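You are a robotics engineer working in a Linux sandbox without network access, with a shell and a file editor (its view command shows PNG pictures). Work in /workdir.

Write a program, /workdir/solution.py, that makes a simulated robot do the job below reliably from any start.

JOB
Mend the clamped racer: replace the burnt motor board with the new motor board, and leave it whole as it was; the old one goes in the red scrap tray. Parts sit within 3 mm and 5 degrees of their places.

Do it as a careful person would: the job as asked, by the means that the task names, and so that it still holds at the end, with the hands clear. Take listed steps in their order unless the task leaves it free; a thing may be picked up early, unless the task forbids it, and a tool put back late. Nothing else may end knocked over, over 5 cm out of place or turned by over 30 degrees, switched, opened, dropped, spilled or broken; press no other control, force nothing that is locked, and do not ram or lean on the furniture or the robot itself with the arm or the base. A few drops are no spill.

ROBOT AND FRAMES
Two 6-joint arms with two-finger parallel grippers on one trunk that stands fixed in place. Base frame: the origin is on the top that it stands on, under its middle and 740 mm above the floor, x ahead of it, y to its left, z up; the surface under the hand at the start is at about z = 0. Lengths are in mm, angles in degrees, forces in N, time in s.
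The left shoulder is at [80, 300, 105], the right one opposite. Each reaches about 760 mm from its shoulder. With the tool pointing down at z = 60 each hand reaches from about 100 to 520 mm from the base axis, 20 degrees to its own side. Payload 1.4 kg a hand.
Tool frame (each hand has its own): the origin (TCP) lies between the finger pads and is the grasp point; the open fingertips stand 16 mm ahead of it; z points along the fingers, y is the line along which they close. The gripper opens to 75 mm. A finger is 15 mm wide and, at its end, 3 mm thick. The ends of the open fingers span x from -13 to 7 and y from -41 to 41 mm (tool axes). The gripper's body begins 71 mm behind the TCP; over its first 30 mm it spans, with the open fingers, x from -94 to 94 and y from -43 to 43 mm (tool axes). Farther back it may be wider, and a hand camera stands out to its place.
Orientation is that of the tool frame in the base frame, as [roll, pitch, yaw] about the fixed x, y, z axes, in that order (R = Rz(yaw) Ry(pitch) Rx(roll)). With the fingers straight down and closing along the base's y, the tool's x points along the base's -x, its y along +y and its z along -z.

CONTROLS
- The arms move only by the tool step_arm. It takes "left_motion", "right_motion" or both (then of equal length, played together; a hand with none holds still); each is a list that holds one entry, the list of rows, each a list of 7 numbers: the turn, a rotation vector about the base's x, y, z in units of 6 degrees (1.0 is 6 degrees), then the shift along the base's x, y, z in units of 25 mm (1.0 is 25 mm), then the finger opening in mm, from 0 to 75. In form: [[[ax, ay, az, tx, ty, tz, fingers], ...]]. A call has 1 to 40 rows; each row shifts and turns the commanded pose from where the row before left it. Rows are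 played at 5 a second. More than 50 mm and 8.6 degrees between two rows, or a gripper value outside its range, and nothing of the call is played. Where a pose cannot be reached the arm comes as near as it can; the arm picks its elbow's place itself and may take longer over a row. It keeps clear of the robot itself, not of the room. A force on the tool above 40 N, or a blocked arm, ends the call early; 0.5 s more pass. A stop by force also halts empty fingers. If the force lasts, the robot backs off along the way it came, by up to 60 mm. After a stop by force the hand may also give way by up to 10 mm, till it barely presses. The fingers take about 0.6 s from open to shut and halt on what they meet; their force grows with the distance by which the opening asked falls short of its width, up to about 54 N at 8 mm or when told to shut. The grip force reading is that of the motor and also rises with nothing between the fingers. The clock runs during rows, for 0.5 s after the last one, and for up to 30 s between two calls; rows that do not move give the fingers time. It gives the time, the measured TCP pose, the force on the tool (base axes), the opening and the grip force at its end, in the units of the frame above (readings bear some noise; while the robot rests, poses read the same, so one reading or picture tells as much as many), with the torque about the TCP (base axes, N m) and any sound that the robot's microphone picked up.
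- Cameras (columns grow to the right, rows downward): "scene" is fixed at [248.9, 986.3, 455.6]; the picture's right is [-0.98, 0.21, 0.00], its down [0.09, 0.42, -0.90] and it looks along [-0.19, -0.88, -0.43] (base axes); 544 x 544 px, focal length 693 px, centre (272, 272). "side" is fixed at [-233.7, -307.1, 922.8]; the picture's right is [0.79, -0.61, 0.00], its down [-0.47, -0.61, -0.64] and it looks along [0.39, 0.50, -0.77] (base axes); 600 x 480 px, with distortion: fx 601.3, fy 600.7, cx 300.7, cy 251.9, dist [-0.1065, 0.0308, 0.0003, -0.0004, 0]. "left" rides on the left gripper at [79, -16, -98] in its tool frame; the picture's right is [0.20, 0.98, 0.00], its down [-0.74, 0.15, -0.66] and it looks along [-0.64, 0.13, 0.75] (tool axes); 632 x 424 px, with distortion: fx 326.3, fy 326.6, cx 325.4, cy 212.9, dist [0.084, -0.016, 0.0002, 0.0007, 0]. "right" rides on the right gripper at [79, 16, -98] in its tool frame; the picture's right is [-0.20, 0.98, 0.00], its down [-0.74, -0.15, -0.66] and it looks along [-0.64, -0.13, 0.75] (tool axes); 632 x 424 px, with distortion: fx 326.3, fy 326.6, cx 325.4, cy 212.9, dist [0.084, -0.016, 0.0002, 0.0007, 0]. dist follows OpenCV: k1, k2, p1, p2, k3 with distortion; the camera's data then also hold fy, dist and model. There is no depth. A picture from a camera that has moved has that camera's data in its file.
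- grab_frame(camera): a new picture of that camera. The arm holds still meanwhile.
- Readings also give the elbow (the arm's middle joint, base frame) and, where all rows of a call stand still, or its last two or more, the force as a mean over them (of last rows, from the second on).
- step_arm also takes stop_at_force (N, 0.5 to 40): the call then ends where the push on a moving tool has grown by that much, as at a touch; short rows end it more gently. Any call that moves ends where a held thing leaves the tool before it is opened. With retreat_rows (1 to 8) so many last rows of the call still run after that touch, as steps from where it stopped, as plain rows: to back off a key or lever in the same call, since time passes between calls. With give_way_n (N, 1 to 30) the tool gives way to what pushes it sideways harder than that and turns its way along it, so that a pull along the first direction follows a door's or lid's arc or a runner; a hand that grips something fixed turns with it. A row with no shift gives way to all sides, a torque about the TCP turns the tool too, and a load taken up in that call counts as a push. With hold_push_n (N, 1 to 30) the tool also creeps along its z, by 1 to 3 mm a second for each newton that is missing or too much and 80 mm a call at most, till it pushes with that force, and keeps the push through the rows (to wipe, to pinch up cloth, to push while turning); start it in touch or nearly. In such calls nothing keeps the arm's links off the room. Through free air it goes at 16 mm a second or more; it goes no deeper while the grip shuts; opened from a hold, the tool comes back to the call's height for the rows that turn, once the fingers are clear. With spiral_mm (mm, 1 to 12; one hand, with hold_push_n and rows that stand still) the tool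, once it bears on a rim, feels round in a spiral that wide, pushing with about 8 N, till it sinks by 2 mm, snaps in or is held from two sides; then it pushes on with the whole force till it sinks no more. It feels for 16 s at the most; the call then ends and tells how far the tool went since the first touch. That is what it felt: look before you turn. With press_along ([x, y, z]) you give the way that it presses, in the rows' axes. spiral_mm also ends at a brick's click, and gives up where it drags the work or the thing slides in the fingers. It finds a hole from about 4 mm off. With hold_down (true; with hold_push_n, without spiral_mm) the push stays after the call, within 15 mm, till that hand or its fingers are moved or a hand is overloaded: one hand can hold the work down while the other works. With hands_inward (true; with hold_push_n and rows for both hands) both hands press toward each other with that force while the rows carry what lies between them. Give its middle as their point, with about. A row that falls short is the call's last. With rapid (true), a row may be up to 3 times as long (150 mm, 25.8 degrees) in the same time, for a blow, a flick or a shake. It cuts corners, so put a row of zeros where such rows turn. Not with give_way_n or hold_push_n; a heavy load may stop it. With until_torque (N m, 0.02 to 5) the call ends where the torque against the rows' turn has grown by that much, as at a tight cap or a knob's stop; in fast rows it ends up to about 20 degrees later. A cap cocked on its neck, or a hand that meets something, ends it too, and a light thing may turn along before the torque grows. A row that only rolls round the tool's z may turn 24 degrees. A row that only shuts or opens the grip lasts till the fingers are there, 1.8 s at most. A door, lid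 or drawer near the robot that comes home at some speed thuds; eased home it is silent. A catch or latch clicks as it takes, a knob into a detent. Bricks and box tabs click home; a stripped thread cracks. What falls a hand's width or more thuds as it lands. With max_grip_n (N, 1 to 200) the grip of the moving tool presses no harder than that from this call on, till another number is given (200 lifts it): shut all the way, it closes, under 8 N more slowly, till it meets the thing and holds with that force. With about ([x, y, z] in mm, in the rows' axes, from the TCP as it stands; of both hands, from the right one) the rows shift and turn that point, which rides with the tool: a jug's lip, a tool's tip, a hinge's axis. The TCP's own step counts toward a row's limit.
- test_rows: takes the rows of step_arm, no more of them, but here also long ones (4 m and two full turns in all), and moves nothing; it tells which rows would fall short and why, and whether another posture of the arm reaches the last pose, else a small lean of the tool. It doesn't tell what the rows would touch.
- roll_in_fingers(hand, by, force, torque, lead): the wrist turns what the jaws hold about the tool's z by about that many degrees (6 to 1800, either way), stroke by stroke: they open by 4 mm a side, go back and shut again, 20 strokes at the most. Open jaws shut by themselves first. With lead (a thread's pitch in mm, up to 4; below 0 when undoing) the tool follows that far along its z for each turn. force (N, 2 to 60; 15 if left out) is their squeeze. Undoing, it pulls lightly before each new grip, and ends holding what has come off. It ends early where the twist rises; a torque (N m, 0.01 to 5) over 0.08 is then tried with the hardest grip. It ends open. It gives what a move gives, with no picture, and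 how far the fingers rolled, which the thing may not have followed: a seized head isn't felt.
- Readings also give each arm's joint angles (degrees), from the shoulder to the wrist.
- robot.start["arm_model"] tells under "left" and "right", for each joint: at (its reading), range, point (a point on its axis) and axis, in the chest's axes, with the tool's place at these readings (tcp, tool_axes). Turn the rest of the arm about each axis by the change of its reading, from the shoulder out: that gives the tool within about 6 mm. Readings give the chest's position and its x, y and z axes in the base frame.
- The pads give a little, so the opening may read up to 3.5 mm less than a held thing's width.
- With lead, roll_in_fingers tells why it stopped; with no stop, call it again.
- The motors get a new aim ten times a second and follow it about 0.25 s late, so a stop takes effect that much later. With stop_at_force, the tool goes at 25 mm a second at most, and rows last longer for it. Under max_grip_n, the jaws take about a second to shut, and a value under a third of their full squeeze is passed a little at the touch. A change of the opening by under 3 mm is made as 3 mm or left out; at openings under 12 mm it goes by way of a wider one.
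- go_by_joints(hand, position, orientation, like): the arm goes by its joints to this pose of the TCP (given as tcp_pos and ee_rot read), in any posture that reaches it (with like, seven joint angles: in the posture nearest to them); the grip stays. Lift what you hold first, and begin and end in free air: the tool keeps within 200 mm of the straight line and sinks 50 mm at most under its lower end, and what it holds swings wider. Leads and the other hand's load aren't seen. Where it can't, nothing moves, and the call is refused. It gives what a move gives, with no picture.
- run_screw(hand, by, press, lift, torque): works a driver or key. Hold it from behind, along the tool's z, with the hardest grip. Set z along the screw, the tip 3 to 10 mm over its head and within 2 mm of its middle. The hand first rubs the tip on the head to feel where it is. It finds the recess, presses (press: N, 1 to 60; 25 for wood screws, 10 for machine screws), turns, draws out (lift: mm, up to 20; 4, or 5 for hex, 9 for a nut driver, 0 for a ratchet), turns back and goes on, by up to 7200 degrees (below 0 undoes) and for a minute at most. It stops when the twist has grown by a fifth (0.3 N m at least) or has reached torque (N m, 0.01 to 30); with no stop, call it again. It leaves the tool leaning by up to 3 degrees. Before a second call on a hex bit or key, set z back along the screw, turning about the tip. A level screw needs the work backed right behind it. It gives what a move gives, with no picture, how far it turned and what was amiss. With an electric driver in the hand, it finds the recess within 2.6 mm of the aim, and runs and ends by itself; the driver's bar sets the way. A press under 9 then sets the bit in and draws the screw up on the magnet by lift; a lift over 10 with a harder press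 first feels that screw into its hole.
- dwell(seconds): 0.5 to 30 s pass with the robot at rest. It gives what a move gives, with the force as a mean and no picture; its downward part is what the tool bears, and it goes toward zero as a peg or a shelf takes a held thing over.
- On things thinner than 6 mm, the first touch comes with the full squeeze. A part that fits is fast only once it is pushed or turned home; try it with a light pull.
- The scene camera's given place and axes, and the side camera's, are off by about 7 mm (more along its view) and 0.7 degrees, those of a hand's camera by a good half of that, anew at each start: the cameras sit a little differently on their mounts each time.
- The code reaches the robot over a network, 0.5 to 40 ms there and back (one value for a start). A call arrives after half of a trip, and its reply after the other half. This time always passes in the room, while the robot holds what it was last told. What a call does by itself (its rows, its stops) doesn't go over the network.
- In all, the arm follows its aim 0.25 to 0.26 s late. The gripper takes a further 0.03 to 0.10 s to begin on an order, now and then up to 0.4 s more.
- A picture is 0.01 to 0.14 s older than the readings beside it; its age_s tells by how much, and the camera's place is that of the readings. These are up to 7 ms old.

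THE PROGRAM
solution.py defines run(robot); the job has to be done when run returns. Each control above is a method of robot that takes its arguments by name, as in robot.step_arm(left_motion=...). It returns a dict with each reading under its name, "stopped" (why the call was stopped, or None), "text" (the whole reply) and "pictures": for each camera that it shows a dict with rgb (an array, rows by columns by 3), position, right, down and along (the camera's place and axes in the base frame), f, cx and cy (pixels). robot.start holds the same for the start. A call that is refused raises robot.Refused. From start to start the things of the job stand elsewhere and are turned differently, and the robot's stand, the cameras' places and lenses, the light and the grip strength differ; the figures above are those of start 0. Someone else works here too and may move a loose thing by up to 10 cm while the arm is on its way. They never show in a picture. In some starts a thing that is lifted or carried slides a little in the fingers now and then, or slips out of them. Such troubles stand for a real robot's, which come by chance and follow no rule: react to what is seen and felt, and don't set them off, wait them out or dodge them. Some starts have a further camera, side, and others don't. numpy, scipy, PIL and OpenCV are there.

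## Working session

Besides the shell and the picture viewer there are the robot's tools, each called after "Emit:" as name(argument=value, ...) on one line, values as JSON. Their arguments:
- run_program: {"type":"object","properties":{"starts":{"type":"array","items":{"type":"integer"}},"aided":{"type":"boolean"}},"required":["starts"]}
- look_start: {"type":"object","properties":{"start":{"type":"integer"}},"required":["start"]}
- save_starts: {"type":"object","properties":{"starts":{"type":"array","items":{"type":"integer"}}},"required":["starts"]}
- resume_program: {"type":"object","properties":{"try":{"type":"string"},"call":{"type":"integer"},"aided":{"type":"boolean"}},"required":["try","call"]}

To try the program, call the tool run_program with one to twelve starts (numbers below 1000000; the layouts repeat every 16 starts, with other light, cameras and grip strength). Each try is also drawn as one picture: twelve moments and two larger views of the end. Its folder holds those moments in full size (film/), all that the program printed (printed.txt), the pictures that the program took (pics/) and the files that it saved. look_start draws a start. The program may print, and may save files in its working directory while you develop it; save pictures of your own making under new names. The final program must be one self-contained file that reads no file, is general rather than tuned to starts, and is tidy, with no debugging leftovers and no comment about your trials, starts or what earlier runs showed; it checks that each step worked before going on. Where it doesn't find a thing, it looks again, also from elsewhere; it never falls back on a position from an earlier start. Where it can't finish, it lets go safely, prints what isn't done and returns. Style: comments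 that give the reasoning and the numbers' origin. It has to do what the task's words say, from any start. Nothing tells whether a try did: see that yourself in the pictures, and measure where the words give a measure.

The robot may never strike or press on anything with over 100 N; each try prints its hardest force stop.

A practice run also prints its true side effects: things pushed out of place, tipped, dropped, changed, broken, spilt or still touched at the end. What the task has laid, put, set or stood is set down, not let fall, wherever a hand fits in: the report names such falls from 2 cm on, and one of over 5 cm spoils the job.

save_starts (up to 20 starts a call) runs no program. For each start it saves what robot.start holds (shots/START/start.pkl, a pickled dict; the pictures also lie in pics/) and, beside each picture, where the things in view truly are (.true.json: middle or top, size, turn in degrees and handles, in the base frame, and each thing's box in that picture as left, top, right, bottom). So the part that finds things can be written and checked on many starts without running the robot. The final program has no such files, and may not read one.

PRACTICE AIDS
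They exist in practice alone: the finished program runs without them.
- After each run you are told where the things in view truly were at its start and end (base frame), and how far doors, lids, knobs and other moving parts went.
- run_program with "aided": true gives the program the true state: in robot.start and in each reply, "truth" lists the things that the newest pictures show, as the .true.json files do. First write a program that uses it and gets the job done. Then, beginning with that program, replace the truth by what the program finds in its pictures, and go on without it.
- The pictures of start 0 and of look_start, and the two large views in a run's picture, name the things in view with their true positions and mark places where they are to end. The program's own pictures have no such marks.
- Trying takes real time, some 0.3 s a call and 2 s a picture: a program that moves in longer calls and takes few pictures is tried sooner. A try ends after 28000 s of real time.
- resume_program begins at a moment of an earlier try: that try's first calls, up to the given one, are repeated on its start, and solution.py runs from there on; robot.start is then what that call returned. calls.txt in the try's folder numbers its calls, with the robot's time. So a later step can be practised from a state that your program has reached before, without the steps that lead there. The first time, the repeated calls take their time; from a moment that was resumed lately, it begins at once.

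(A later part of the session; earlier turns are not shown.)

Emit:
run_program(starts=[4000,4001,4002,4003,4004,4005,4006,4007,4008,4009,4010,4011])

```text
start 4000: the program ran to its end; ended at 297 s after 184 calls; force stops 0; side effects: none; picture: runs/046_start4000/film.png
truly, at the start (base frame, mm): new motor board middle [151.0, 14.0, 5.0], turned -95.0 degrees; drone canopy middle [197.0, 160.0, 58.0], turned -90.0 degrees; red scrap tray top [200.0, 450.0, 4.0], turned -90.0 degrees; leaflet middle [404.0, 237.0, 133.0], turned -92.0 degrees; glue gun middle [565.0, -360.0, 18.0], turned -86.0 degrees; scrap tray middle [200.0, 450.0, 13.0], turned -90.0 degrees
truly, at the end (base frame, mm): new motor board middle [205.0, 161.0, 49.0], turned -90.0 degrees; drone canopy middle [197.0, 160.0, 58.0], turned -90.0 degrees; burnt motor board middle [194.0, 448.0, 9.0], turned -90.0 degrees; red scrap tray top [200.0, 450.0, 4.0], turned -90.0 degrees; scrap tray middle [200.0, 450.0, 13.0], turned -90.0 degrees; leaflet middle [404.0, 237.0, 133.0], turned -92.0 degrees; glue gun middle [565.0, -360.0, 18.0], turned -86.0 degrees
the new motor board lies otherwise than planned for; trying again
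Done: the new motor board is in the racer, the burnt one in the tray.

start 4001: the program ran to its end; ended at 318 s after 196 calls; force stops 0; side effects: none; picture: runs/046_start4001/film.png
truly, at the start (base frame, mm): new motor board middle [197.0, -140.0, 5.0], turned 102.0 degrees; drone canopy middle [197.0, 60.0, 58.0], turned -90.0 degrees; red scrap tray top [200.0, 350.0, 4.0], turned -90.0 degrees; scrap tray middle [200.0, 350.0, 13.0], turned -90.0 degrees; glue gun middle [565.0, -460.0, 18.0], turned -86.0 degrees; leaflet middle [495.0, 112.0, 133.0], turned -81.0 degrees; duct tape middle [565.0, 580.0, 24.0], turned -94.0 degrees
truly, at the end (base frame, mm): new motor board middle [205.0, 60.0, 49.0], turned -90.0 degrees; drone canopy middle [197.0, 60.0, 58.0], turned -90.0 degrees; burnt motor board middle [197.0, 373.0, 9.0], turned 1.0 degrees; red scrap tray top [200.0, 350.0, 4.0], turned -90.0 degrees; scrap tray middle [200.0, 350.0, 13.0], turned -90.0 degrees; leaflet middle [495.0, 112.0, 133.0], turned -81.0 degrees; glue gun middle [565.0, -460.0, 18.0], turned -86.0 degrees; duct tape middle [565.0, 580.0, 24.0], turned -94.0 degrees
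Done: the new motor board is in the racer, the burnt one in the tray.

start 4002: the program ran to its end; ended at 298 s after 192 calls; force stops 0; side effects: none; picture: runs/046_start4002/film.png
truly, at the start (base frame, mm): new motor board middle [101.0, -67.0, 5.0], turned -115.0 degrees; drone canopy middle [197.0, 160.0, 58.0], turned -90.0 degrees; red scrap tray top [200.0, 450.0, 4.0], turned -90.0 degrees; leaflet middle [541.0, 255.0, 133.0], turned -99.0 degrees; glue gun middle [565.0, -360.0, 18.0], turned -86.0 degrees; scrap tray middle [200.0, 450.0, 13.0], turned -90.0 degrees; duct tape middle [565.0, 680.0, 24.0], turned -94.0 degrees
truly, at the end (base frame, mm): new motor board middle [205.0, 161.0, 49.0], turned -90.0 degrees; drone canopy middle [197.0, 160.0, 58.0], turned -90.0 degrees; burnt motor board middle [196.0, 450.0, 9.0], turned -90.0 degrees; red scrap tray top [200.0, 450.0, 4.0], turned -90.0 degrees; scrap tray middle [200.0, 450.0, 13.0], turned -90.0 degrees; leaflet middle [541.0, 255.0, 133.0], turned -99.0 degrees; glue gun middle [565.0, -360.0, 18.0], turned -86.0 degrees
the new motor board lies otherwise than planned for; trying again
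Done: the new motor board is in the racer, the burnt one in the tray.

start 4003: the program ran to its end; ended at 319 s after 200 calls; force stops 0; side effects: none; picture: runs/046_start4003/film.png
truly, at the start (base frame, mm): new motor board middle [244.0, -164.0, 5.0], turned 82.0 degrees; drone canopy middle [197.0, 60.0, 58.0], turned -90.0 degrees; red scrap tray top [200.0, 350.0, 4.0], turned -90.0 degrees; leaflet middle [499.0, 157.0, 133.0], turned -109.0 degrees; scrap tray middle [200.0, 350.0, 13.0], turned -90.0 degrees; glue gun middle [565.0, -460.0, 18.0], turned -86.0 degrees; duct tape middle [565.0, 580.0, 24.0], turned -94.0 degrees
truly, at the end (base frame, mm): new motor board middle [205.0, 61.0, 49.0], turned -90.0 degrees; drone canopy middle [197.0, 60.0, 58.0], turned -90.0 degrees; burnt motor board middle [197.0, 362.0, 9.0], turned 0.0 degrees; red scrap tray top [200.0, 350.0, 4.0], turned -90.0 degrees; scrap tray middle [200.0, 350.0, 13.0], turned -90.0 degrees; leaflet middle [499.0, 157.0, 133.0], turned -109.0 degrees; glue gun middle [565.0, -460.0, 18.0], turned -86.0 degrees; duct tape middle [565.0, 580.0, 24.0], turned -94.0 degrees
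Done: the new motor board is in the racer, the burnt one in the tray.

start 4004: the program ran to its end; ended at 267 s after 179 calls; force stops 0; side effects: none; picture: runs/046_start4004/film.png
truly, at the start (base frame, mm): new motor board middle [168.0, -59.0, 5.0], turned -96.0 degrees; drone canopy middle [197.0, 60.0, 58.0], turned -90.0 degrees; red scrap tray top [200.0, 350.0, 4.0], turned -90.0 degrees; leaflet middle [496.0, 31.0, 133.0], turned -86.0 degrees; scrap tray middle [200.0, 350.0, 13.0], turned -90.0 degrees; glue gun middle [565.0, -460.0, 18.0], turned -86.0 degrees; duct tape middle [565.0, 580.0, 24.0], turned -94.0 degrees
truly, at the end (base frame, mm): new motor board middle [205.0, 60.0, 49.0], turned -90.0 degrees; drone canopy middle [197.0, 60.0, 58.0], turned -90.0 degrees; burnt motor board middle [197.0, 362.0, 9.0], turned -105.0 degrees; red scrap tray top [200.0, 350.0, 4.0], turned -90.0 degrees; scrap tray middle [200.0, 350.0, 13.0], turned -90.0 degrees; glue gun middle [565.0, -460.0, 18.0], turned -86.0 degrees; leaflet middle [496.0, 31.0, 133.0], turned -86.0 degrees
the canopy left the fingers; trying again
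Done: the new motor board is in the racer, the burnt one in the tray.

start 4005: the program ran to its end; ended at 290 s after 190 calls; force stops 0; side effects: none; picture: runs/046_start4005/film.png
truly, at the start (base frame, mm): new motor board middle [126.0, -192.0, 5.0], turned -30.0 degrees; drone canopy middle [247.0, 60.0, 58.0], turned -90.0 degrees; red scrap tray top [250.0, 350.0, 4.0], turned -90.0 degrees; scrap tray middle [250.0, 350.0, 13.0], turned -90.0 degrees; leaflet middle [505.0, 179.0, 133.0], turned -86.0 degrees; glue gun middle [615.0, -460.0, 18.0], turned -86.0 degrees; duct tape middle [615.0, 580.0, 24.0], turned -94.0 degrees
truly, at the end (base frame, mm): new motor board middle [255.0, 60.0, 49.0], turned -90.0 degrees; drone canopy middle [247.0, 60.0, 58.0], turned -90.0 degrees; burnt motor board middle [248.0, 351.0, 9.0], turned -90.0 degrees; red scrap tray top [250.0, 350.0, 4.0], turned -90.0 degrees; scrap tray middle [250.0, 350.0, 13.0], turned -90.0 degrees; leaflet middle [505.0, 179.0, 133.0], turned -86.0 degrees
Done: the new motor board is in the racer, the burnt one in the tray.

start 4006: the program ran to its end; ended at 386 s after 252 calls; force stops 0; side effects: none; picture: runs/046_start4006/film.png
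truly, at the start (base frame, mm): new motor board middle [67.0, -147.0, 5.0], turned 74.0 degrees; drone canopy middle [197.0, 60.0, 58.0], turned -90.0 degrees; red scrap tray top [200.0, 350.0, 4.0], turned -90.0 degrees; scrap tray middle [200.0, 350.0, 13.0], turned -90.0 degrees; glue gun middle [565.0, -460.0, 18.0], turned -86.0 degrees; leaflet middle [450.0, -11.0, 133.0], turned -92.0 degrees; duct tape middle [565.0, 580.0, 24.0], turned -94.0 degrees
truly, at the end (base frame, mm): new motor board middle [205.0, 60.0, 49.0], turned -90.0 degrees; drone canopy middle [197.0, 60.0, 58.0], turned -90.0 degrees; burnt motor board middle [197.0, 362.0, 9.0], turned -105.0 degrees; red scrap tray top [200.0, 350.0, 4.0], turned -90.0 degrees; scrap tray middle [200.0, 350.0, 13.0], turned -90.0 degrees; leaflet middle [450.0, -11.0, 133.0], turned -92.0 degrees; glue gun middle [565.0, -460.0, 18.0], turned -86.0 degrees; duct tape middle [565.0, 580.0, 24.0], turned -94.0 degrees
the fingers met something beside the new motor board; trying again
Done: the new motor board is in the racer, the burnt one in the tray.

start 4007: the program ran to its end; ended at 283 s after 189 calls; force stops 0; side effects: none; picture: runs/046_start4007/film.png
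truly, at the start (base frame, mm): new motor board middle [161.0, -100.0, 5.0], turned 120.0 degrees; drone canopy middle [247.0, 60.0, 58.0], turned -90.0 degrees; red scrap tray top [250.0, 350.0, 4.0], turned -90.0 degrees; scrap tray middle [250.0, 350.0, 13.0], turned -90.0 degrees; glue gun middle [615.0, -460.0, 18.0], turned -86.0 degrees; leaflet middle [499.0, 65.0, 133.0], turned -76.0 degrees; duct tape middle [615.0, 580.0, 24.0], turned -94.0 degrees
truly, at the end (base frame, mm): new motor board middle [255.0, 60.0, 49.0], turned -90.0 degrees; drone canopy middle [247.0, 60.0, 58.0], turned -89.0 degrees; burnt motor board middle [246.0, 351.0, 9.0], turned -90.0 degrees; red scrap tray top [250.0, 350.0, 4.0], turned -90.0 degrees; scrap tray middle [250.0, 350.0, 13.0], turned -90.0 degrees; leaflet middle [499.0, 65.0, 133.0], turned -76.0 degrees; glue gun middle [615.0, -460.0, 18.0], turned -86.0 degrees
Done: the new motor board is in the racer, the burnt one in the tray.

start 4008: the program ran to its end; ended at 318 s after 203 calls; force stops 0; side effects: none; picture: runs/046_start4008/film.png
truly, at the start (base frame, mm): new motor board middle [242.0, -216.0, 5.0], turned 87.0 degrees; drone canopy middle [247.0, 60.0, 58.0], turned -90.0 degrees; red scrap tray top [250.0, 350.0, 4.0], turned -90.0 degrees; scrap tray middle [250.0, 350.0, 13.0], turned -90.0 degrees; leaflet middle [580.0, 153.0, 133.0], turned -98.0 degrees; glue gun middle [615.0, -460.0, 18.0], turned -86.0 degrees; duct tape middle [615.0, 580.0, 24.0], turned -94.0 degrees
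truly, at the end (base frame, mm): new motor board middle [255.0, 60.0, 49.0], turned -90.0 degrees; drone canopy middle [247.0, 60.0, 58.0], turned -90.0 degrees; burnt motor board middle [249.0, 352.0, 9.0], turned -90.0 degrees; red scrap tray top [250.0, 350.0, 4.0], turned -90.0 degrees; scrap tray middle [250.0, 350.0, 13.0], turned -90.0 degrees; leaflet middle [580.0, 153.0, 133.0], turned -98.0 degrees; glue gun middle [615.0, -460.0, 18.0], turned -86.0 degrees
the new motor board stays 24 mm above its seat; trying again
Done: the new motor board is in the racer, the burnt one in the tray.

start 4009: the program ran to its end; ended at 300 s after 189 calls; force stops 0; side effects: none; picture: runs/046_start4009/film.png
truly, at the start (base frame, mm): new motor board middle [174.0, -63.0, 5.0], turned 50.0 degrees; drone canopy middle [197.0, 60.0, 58.0], turned -90.0 degrees; red scrap tray top [200.0, 350.0, 4.0], turned -90.0 degrees; scrap tray middle [200.0, 350.0, 13.0], turned -90.0 degrees; glue gun middle [565.0, -460.0, 18.0], turned -86.0 degrees; leaflet middle [492.0, 44.0, 133.0], turned -97.0 degrees; duct tape middle [565.0, 580.0, 24.0], turned -94.0 degrees
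truly, at the end (base frame, mm): new motor board middle [205.0, 60.0, 49.0], turned -90.0 degrees; drone canopy middle [197.0, 60.0, 58.0], turned -90.0 degrees; burnt motor board middle [196.0, 362.0, 9.0], turned -105.0 degrees; red scrap tray top [200.0, 350.0, 4.0], turned -90.0 degrees; scrap tray middle [200.0, 350.0, 13.0], turned -90.0 degrees; leaflet middle [492.0, 44.0, 133.0], turned -97.0 degrees; glue gun middle [565.0, -460.0, 18.0], turned -86.0 degrees; duct tape middle [565.0, 580.0, 24.0], turned -94.0 degrees
Done: the new motor board is in the racer, the burnt one in the tray.

start 4010: the program ran to its end; ended at 238 s after 159 calls; force stops 0; side effects: none; picture: runs/046_start4010/film.png
truly, at the start (base frame, mm): new motor board middle [140.0, -126.0, 5.0], turned -166.0 degrees; drone canopy middle [247.0, 160.0, 58.0], turned -90.0 degrees; red scrap tray top [250.0, 450.0, 4.0], turned -90.0 degrees; leaflet middle [519.0, 266.0, 133.0], turned -107.0 degrees; scrap tray middle [250.0, 450.0, 13.0], turned -90.0 degrees; glue gun middle [615.0, -360.0, 18.0], turned -86.0 degrees
truly, at the end (base frame, mm): new motor board middle [255.0, 160.0, 49.0], turned -90.0 degrees; drone canopy middle [247.0, 160.0, 58.0], turned -90.0 degrees; burnt motor board middle [245.0, 450.0, 9.0], turned -90.0 degrees; red scrap tray top [250.0, 450.0, 4.0], turned -90.0 degrees; scrap tray middle [250.0, 450.0, 13.0], turned -90.0 degrees; leaflet middle [519.0, 266.0, 133.0], turned -107.0 degrees; glue gun middle [615.0, -360.0, 18.0], turned -86.0 degrees
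Done: the new motor board is in the racer, the burnt one in the tray.

start 4011: the program ran to its end; ended at 286 s after 184 calls; force stops 0; side effects: none; picture: runs/046_start4011/film.png
truly, at the start (base frame, mm): new motor board middle [237.0, -88.0, 5.0], turned -28.0 degrees; drone canopy middle [197.0, 60.0, 58.0], turned -90.0 degrees; red scrap tray top [200.0, 350.0, 4.0], turned -90.0 degrees; scrap tray middle [200.0, 350.0, 13.0], turned -90.0 degrees; leaflet middle [524.0, -74.0, 133.0], turned -83.0 degrees; glue gun middle [565.0, -460.0, 18.0], turned -86.0 degrees; duct tape middle [565.0, 580.0, 24.0], turned -94.0 degrees
truly, at the end (base frame, mm): new motor board middle [205.0, 60.0, 49.0], turned -90.0 degrees; drone canopy middle [197.0, 60.0, 58.0], turned -90.0 degrees; burnt motor board middle [197.0, 360.0, 9.0], turned -105.0 degrees; red scrap tray top [200.0, 350.0, 4.0], turned -90.0 degrees; scrap tray middle [200.0, 350.0, 13.0], turned -90.0 degrees; leaflet middle [524.0, -74.0, 133.0], turned -83.0 degrees; glue gun middle [565.0, -460.0, 18.0], turned -86.0 degrees; duct tape middle [565.0, 580.0, 24.0], turned -94.0 degrees
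Done: the new motor board is in the racer, the burnt one in the tray.
```

Emit:
run_program(starts=[4012,4013,4014,4015])

```text
start 4012: the program ran to its end; ended at 293 s after 192 calls; force stops 0; side effects: none; picture: runs/047_start4012/film.png
truly, at the start (base frame, mm): new motor board middle [234.0, -234.0, 5.0], turned 115.0 degrees; drone canopy middle [247.0, 60.0, 58.0], turned -90.0 degrees; red scrap tray top [250.0, 350.0, 4.0], turned -90.0 degrees; scrap tray middle [250.0, 350.0, 13.0], turned -90.0 degrees; leaflet middle [458.0, 20.0, 133.0], turned -102.0 degrees; glue gun middle [615.0, -460.0, 18.0], turned -86.0 degrees; duct tape middle [615.0, 580.0, 24.0], turned -94.0 degrees
truly, at the end (base frame, mm): new motor board middle [255.0, 60.0, 49.0], turned -90.0 degrees; drone canopy middle [247.0, 60.0, 58.0], turned -89.0 degrees; burnt motor board middle [246.0, 352.0, 9.0], turned -90.0 degrees; red scrap tray top [250.0, 350.0, 4.0], turned -90.0 degrees; scrap tray middle [250.0, 350.0, 13.0], turned -90.0 degrees; leaflet middle [458.0, 20.0, 133.0], turned -102.0 degrees; glue gun middle [615.0, -460.0, 18.0], turned -86.0 degrees
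Done: the new motor board is in the racer, the burnt one in the tray.

start 4013: the program ran to its end; ended at 287 s after 182 calls; force stops 0; side effects: none; picture: runs/047_start4013/film.png
truly, at the start (base frame, mm): new motor board middle [348.0, -209.0, 5.0], turned -127.0 degrees; drone canopy middle [247.0, 60.0, 58.0], turned -90.0 degrees; red scrap tray top [250.0, 350.0, 4.0], turned -90.0 degrees; scrap tray middle [250.0, 350.0, 13.0], turned -90.0 degrees; leaflet middle [542.0, 80.0, 133.0], turned -78.0 degrees; glue gun middle [615.0, -460.0, 18.0], turned -86.0 degrees; duct tape middle [615.0, 580.0, 24.0], turned -94.0 degrees
truly, at the end (base frame, mm): new motor board middle [255.0, 60.0, 49.0], turned -90.0 degrees; drone canopy middle [247.0, 60.0, 58.0], turned -90.0 degrees; burnt motor board middle [246.0, 350.0, 9.0], turned -90.0 degrees; red scrap tray top [250.0, 350.0, 4.0], turned -90.0 degrees; scrap tray middle [250.0, 350.0, 13.0], turned -90.0 degrees; leaflet middle [542.0, 80.0, 133.0], turned -78.0 degrees; glue gun middle [615.0, -460.0, 18.0], turned -86.0 degrees
Done: the new motor board is in the racer, the burnt one in the tray.

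start 4014: the program ran to its end; ended at 309 s after 191 calls; force stops 0; side effects: none; picture: runs/047_start4014/film.png
truly, at the start (base frame, mm): new motor board middle [92.0, -108.0, 5.0], turned -104.0 degrees; drone canopy middle [247.0, 160.0, 58.0], turned -90.0 degrees; red scrap tray top [250.0, 450.0, 4.0], turned -90.0 degrees; leaflet middle [535.0, 274.0, 133.0], turned -93.0 degrees; scrap tray middle [250.0, 450.0, 13.0], turned -90.0 degrees; glue gun middle [615.0, -360.0, 18.0], turned -86.0 degrees
truly, at the end (base frame, mm): new motor board middle [255.0, 160.0, 49.0], turned -90.0 degrees; drone canopy middle [247.0, 160.0, 58.0], turned -91.0 degrees; burnt motor board middle [249.0, 452.0, 9.0], turned -90.0 degrees; red scrap tray top [250.0, 450.0, 4.0], turned -90.0 degrees; scrap tray middle [250.0, 450.0, 13.0], turned -90.0 degrees; leaflet middle [535.0, 274.0, 133.0], turned -93.0 degrees; glue gun middle [615.0, -360.0, 18.0], turned -86.0 degrees
the canopy lies otherwise than planned for; trying again
Done: the new motor board is in the racer, the burnt one in the tray.

start 4015: the program ran to its end; ended at 351 s after 227 calls; force stops 0; side effects: none; picture: runs/047_start4015/film.png
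truly, at the start (base frame, mm): new motor board middle [133.0, -158.0, 5.0], turned 69.0 degrees; drone canopy middle [247.0, -140.0, 58.0], turned -90.0 degrees; red scrap tray top [250.0, 150.0, 4.0], turned -90.0 degrees; leaflet middle [504.0, -156.0, 133.0], turned -86.0 degrees; scrap tray middle [250.0, 150.0, 13.0], turned -90.0 degrees; duct tape middle [615.0, 380.0, 24.0], turned -94.0 degrees; glue gun middle [615.0, -660.0, 18.0], turned -86.0 degrees
truly, at the end (base frame, mm): new motor board middle [255.0, -140.0, 49.0], turned -90.0 degrees; flight controller middle [255.0, -140.0, 59.0], turned -90.0 degrees; drone canopy middle [247.0, -140.0, 58.0], turned -90.0 degrees; burnt motor board middle [247.0, 154.0, 9.0], turned -88.0 degrees; red scrap tray top [250.0, 150.0, 4.0], turned -90.0 degrees; scrap tray middle [250.0, 150.0, 13.0], turned -90.0 degrees; leaflet middle [504.0, -156.0, 133.0], turned -86.0 degrees; duct tape middle [615.0, 380.0, 24.0], turned -94.0 degrees
the new motor board lies otherwise than planned for; trying again
Done: the new motor board is in the racer, the burnt one in the tray.
```

```bash
cd /workdir && python - <<'E'
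import cv2,glob,numpy as np,json
ims=[]
for d in sorted(glob.glob('runs/04[67]_start40*')):
    fs=sorted(glob.glob(d+'/pics/*_left.png')+glob.glob(d+'/pics/*_right.png'))
    pair=[]
    # the last picture in which the purple controller lies large and near the picture's middle
    for f in fs[::-1]:
        im=cv2.imread(f); h,s,v=cv2.split(cv2.cvtColor(im,cv2.COLOR_BGR2HSV))
        m=((h>122)&(h<150)&(s>90)&(v>30))[20:260,220:440]
        g=((h>45)&(h<85)&(s>90)&(v>30))[20:260,220:440]
        if m.sum()>3000 and g.sum()<500: pair.append(im[0:240,210:450]); break
    pair.append(cv2.imread(fs[-1])[0:240,210:450])
    t=cv2.resize(np.hstack(pair),None,fx=.75,fy=.75,interpolation=cv2.INTER_AREA); cv2.putText(t,d[-4:],(3,15),0,.5,(0,255,255),2); ims.append(t)
cv2.imwrite('/tmp/m.png',np.vstack([np.hstack(ims[i:i+4]) for i in range(0,len(ims),4)]))
E
cmp solution.py runs/047_start4015/solution.py && echo same
```

```text
same
```

View /tmp/m.png

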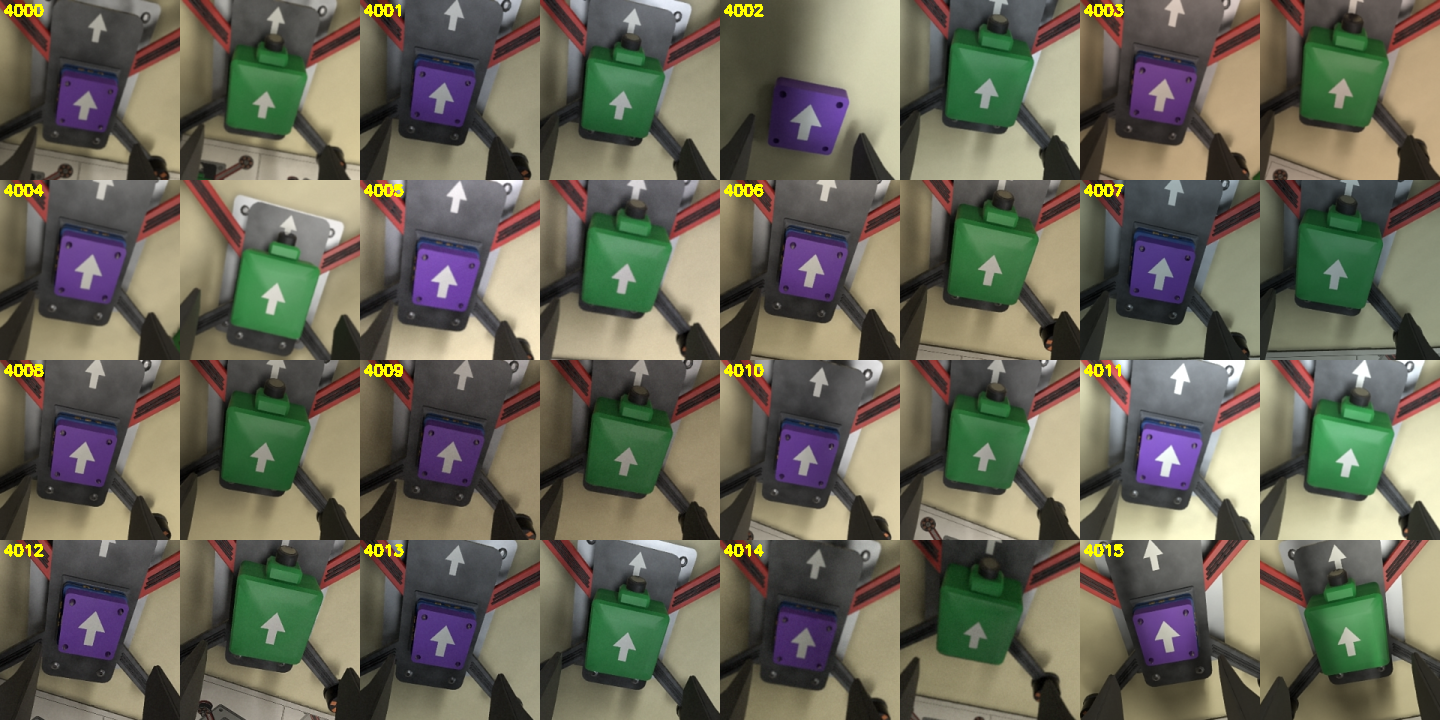

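```bash
cd /workdir && python - <<'E'
import cv2,glob,numpy as np
fs=sorted(glob.glob('runs/046_start4002/pics/*_left.png'))[-15:]
ims=[]
for f in fs:
    im=cv2.imread(f)[0:260,190:470].copy(); cv2.putText(im,f.split('/')[-1][:3],(3,15),0,.5,(0,255,255),2); ims.append(im)
cv2.imwrite('/tmp/m.png',cv2.resize(np.vstack([np.hstack(ims[i:i+5]) for i in range(0,15,5)]),None,fx=.8,fy=.8,interpolation=cv2.INTER_AREA))
E
```

```text
(no output)
```

View /tmp/m.png

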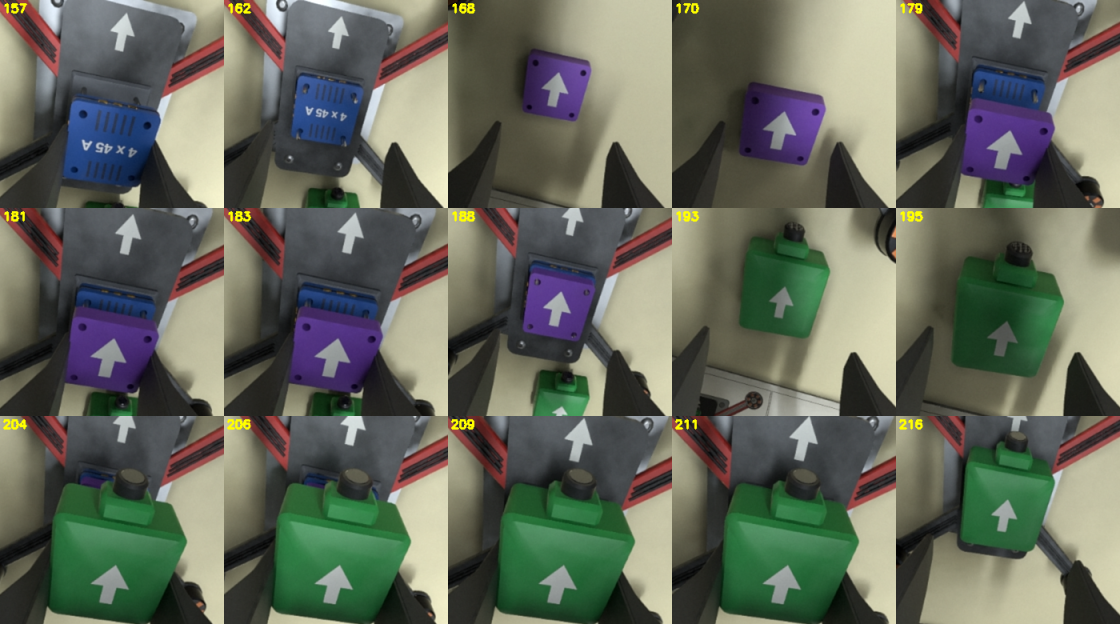

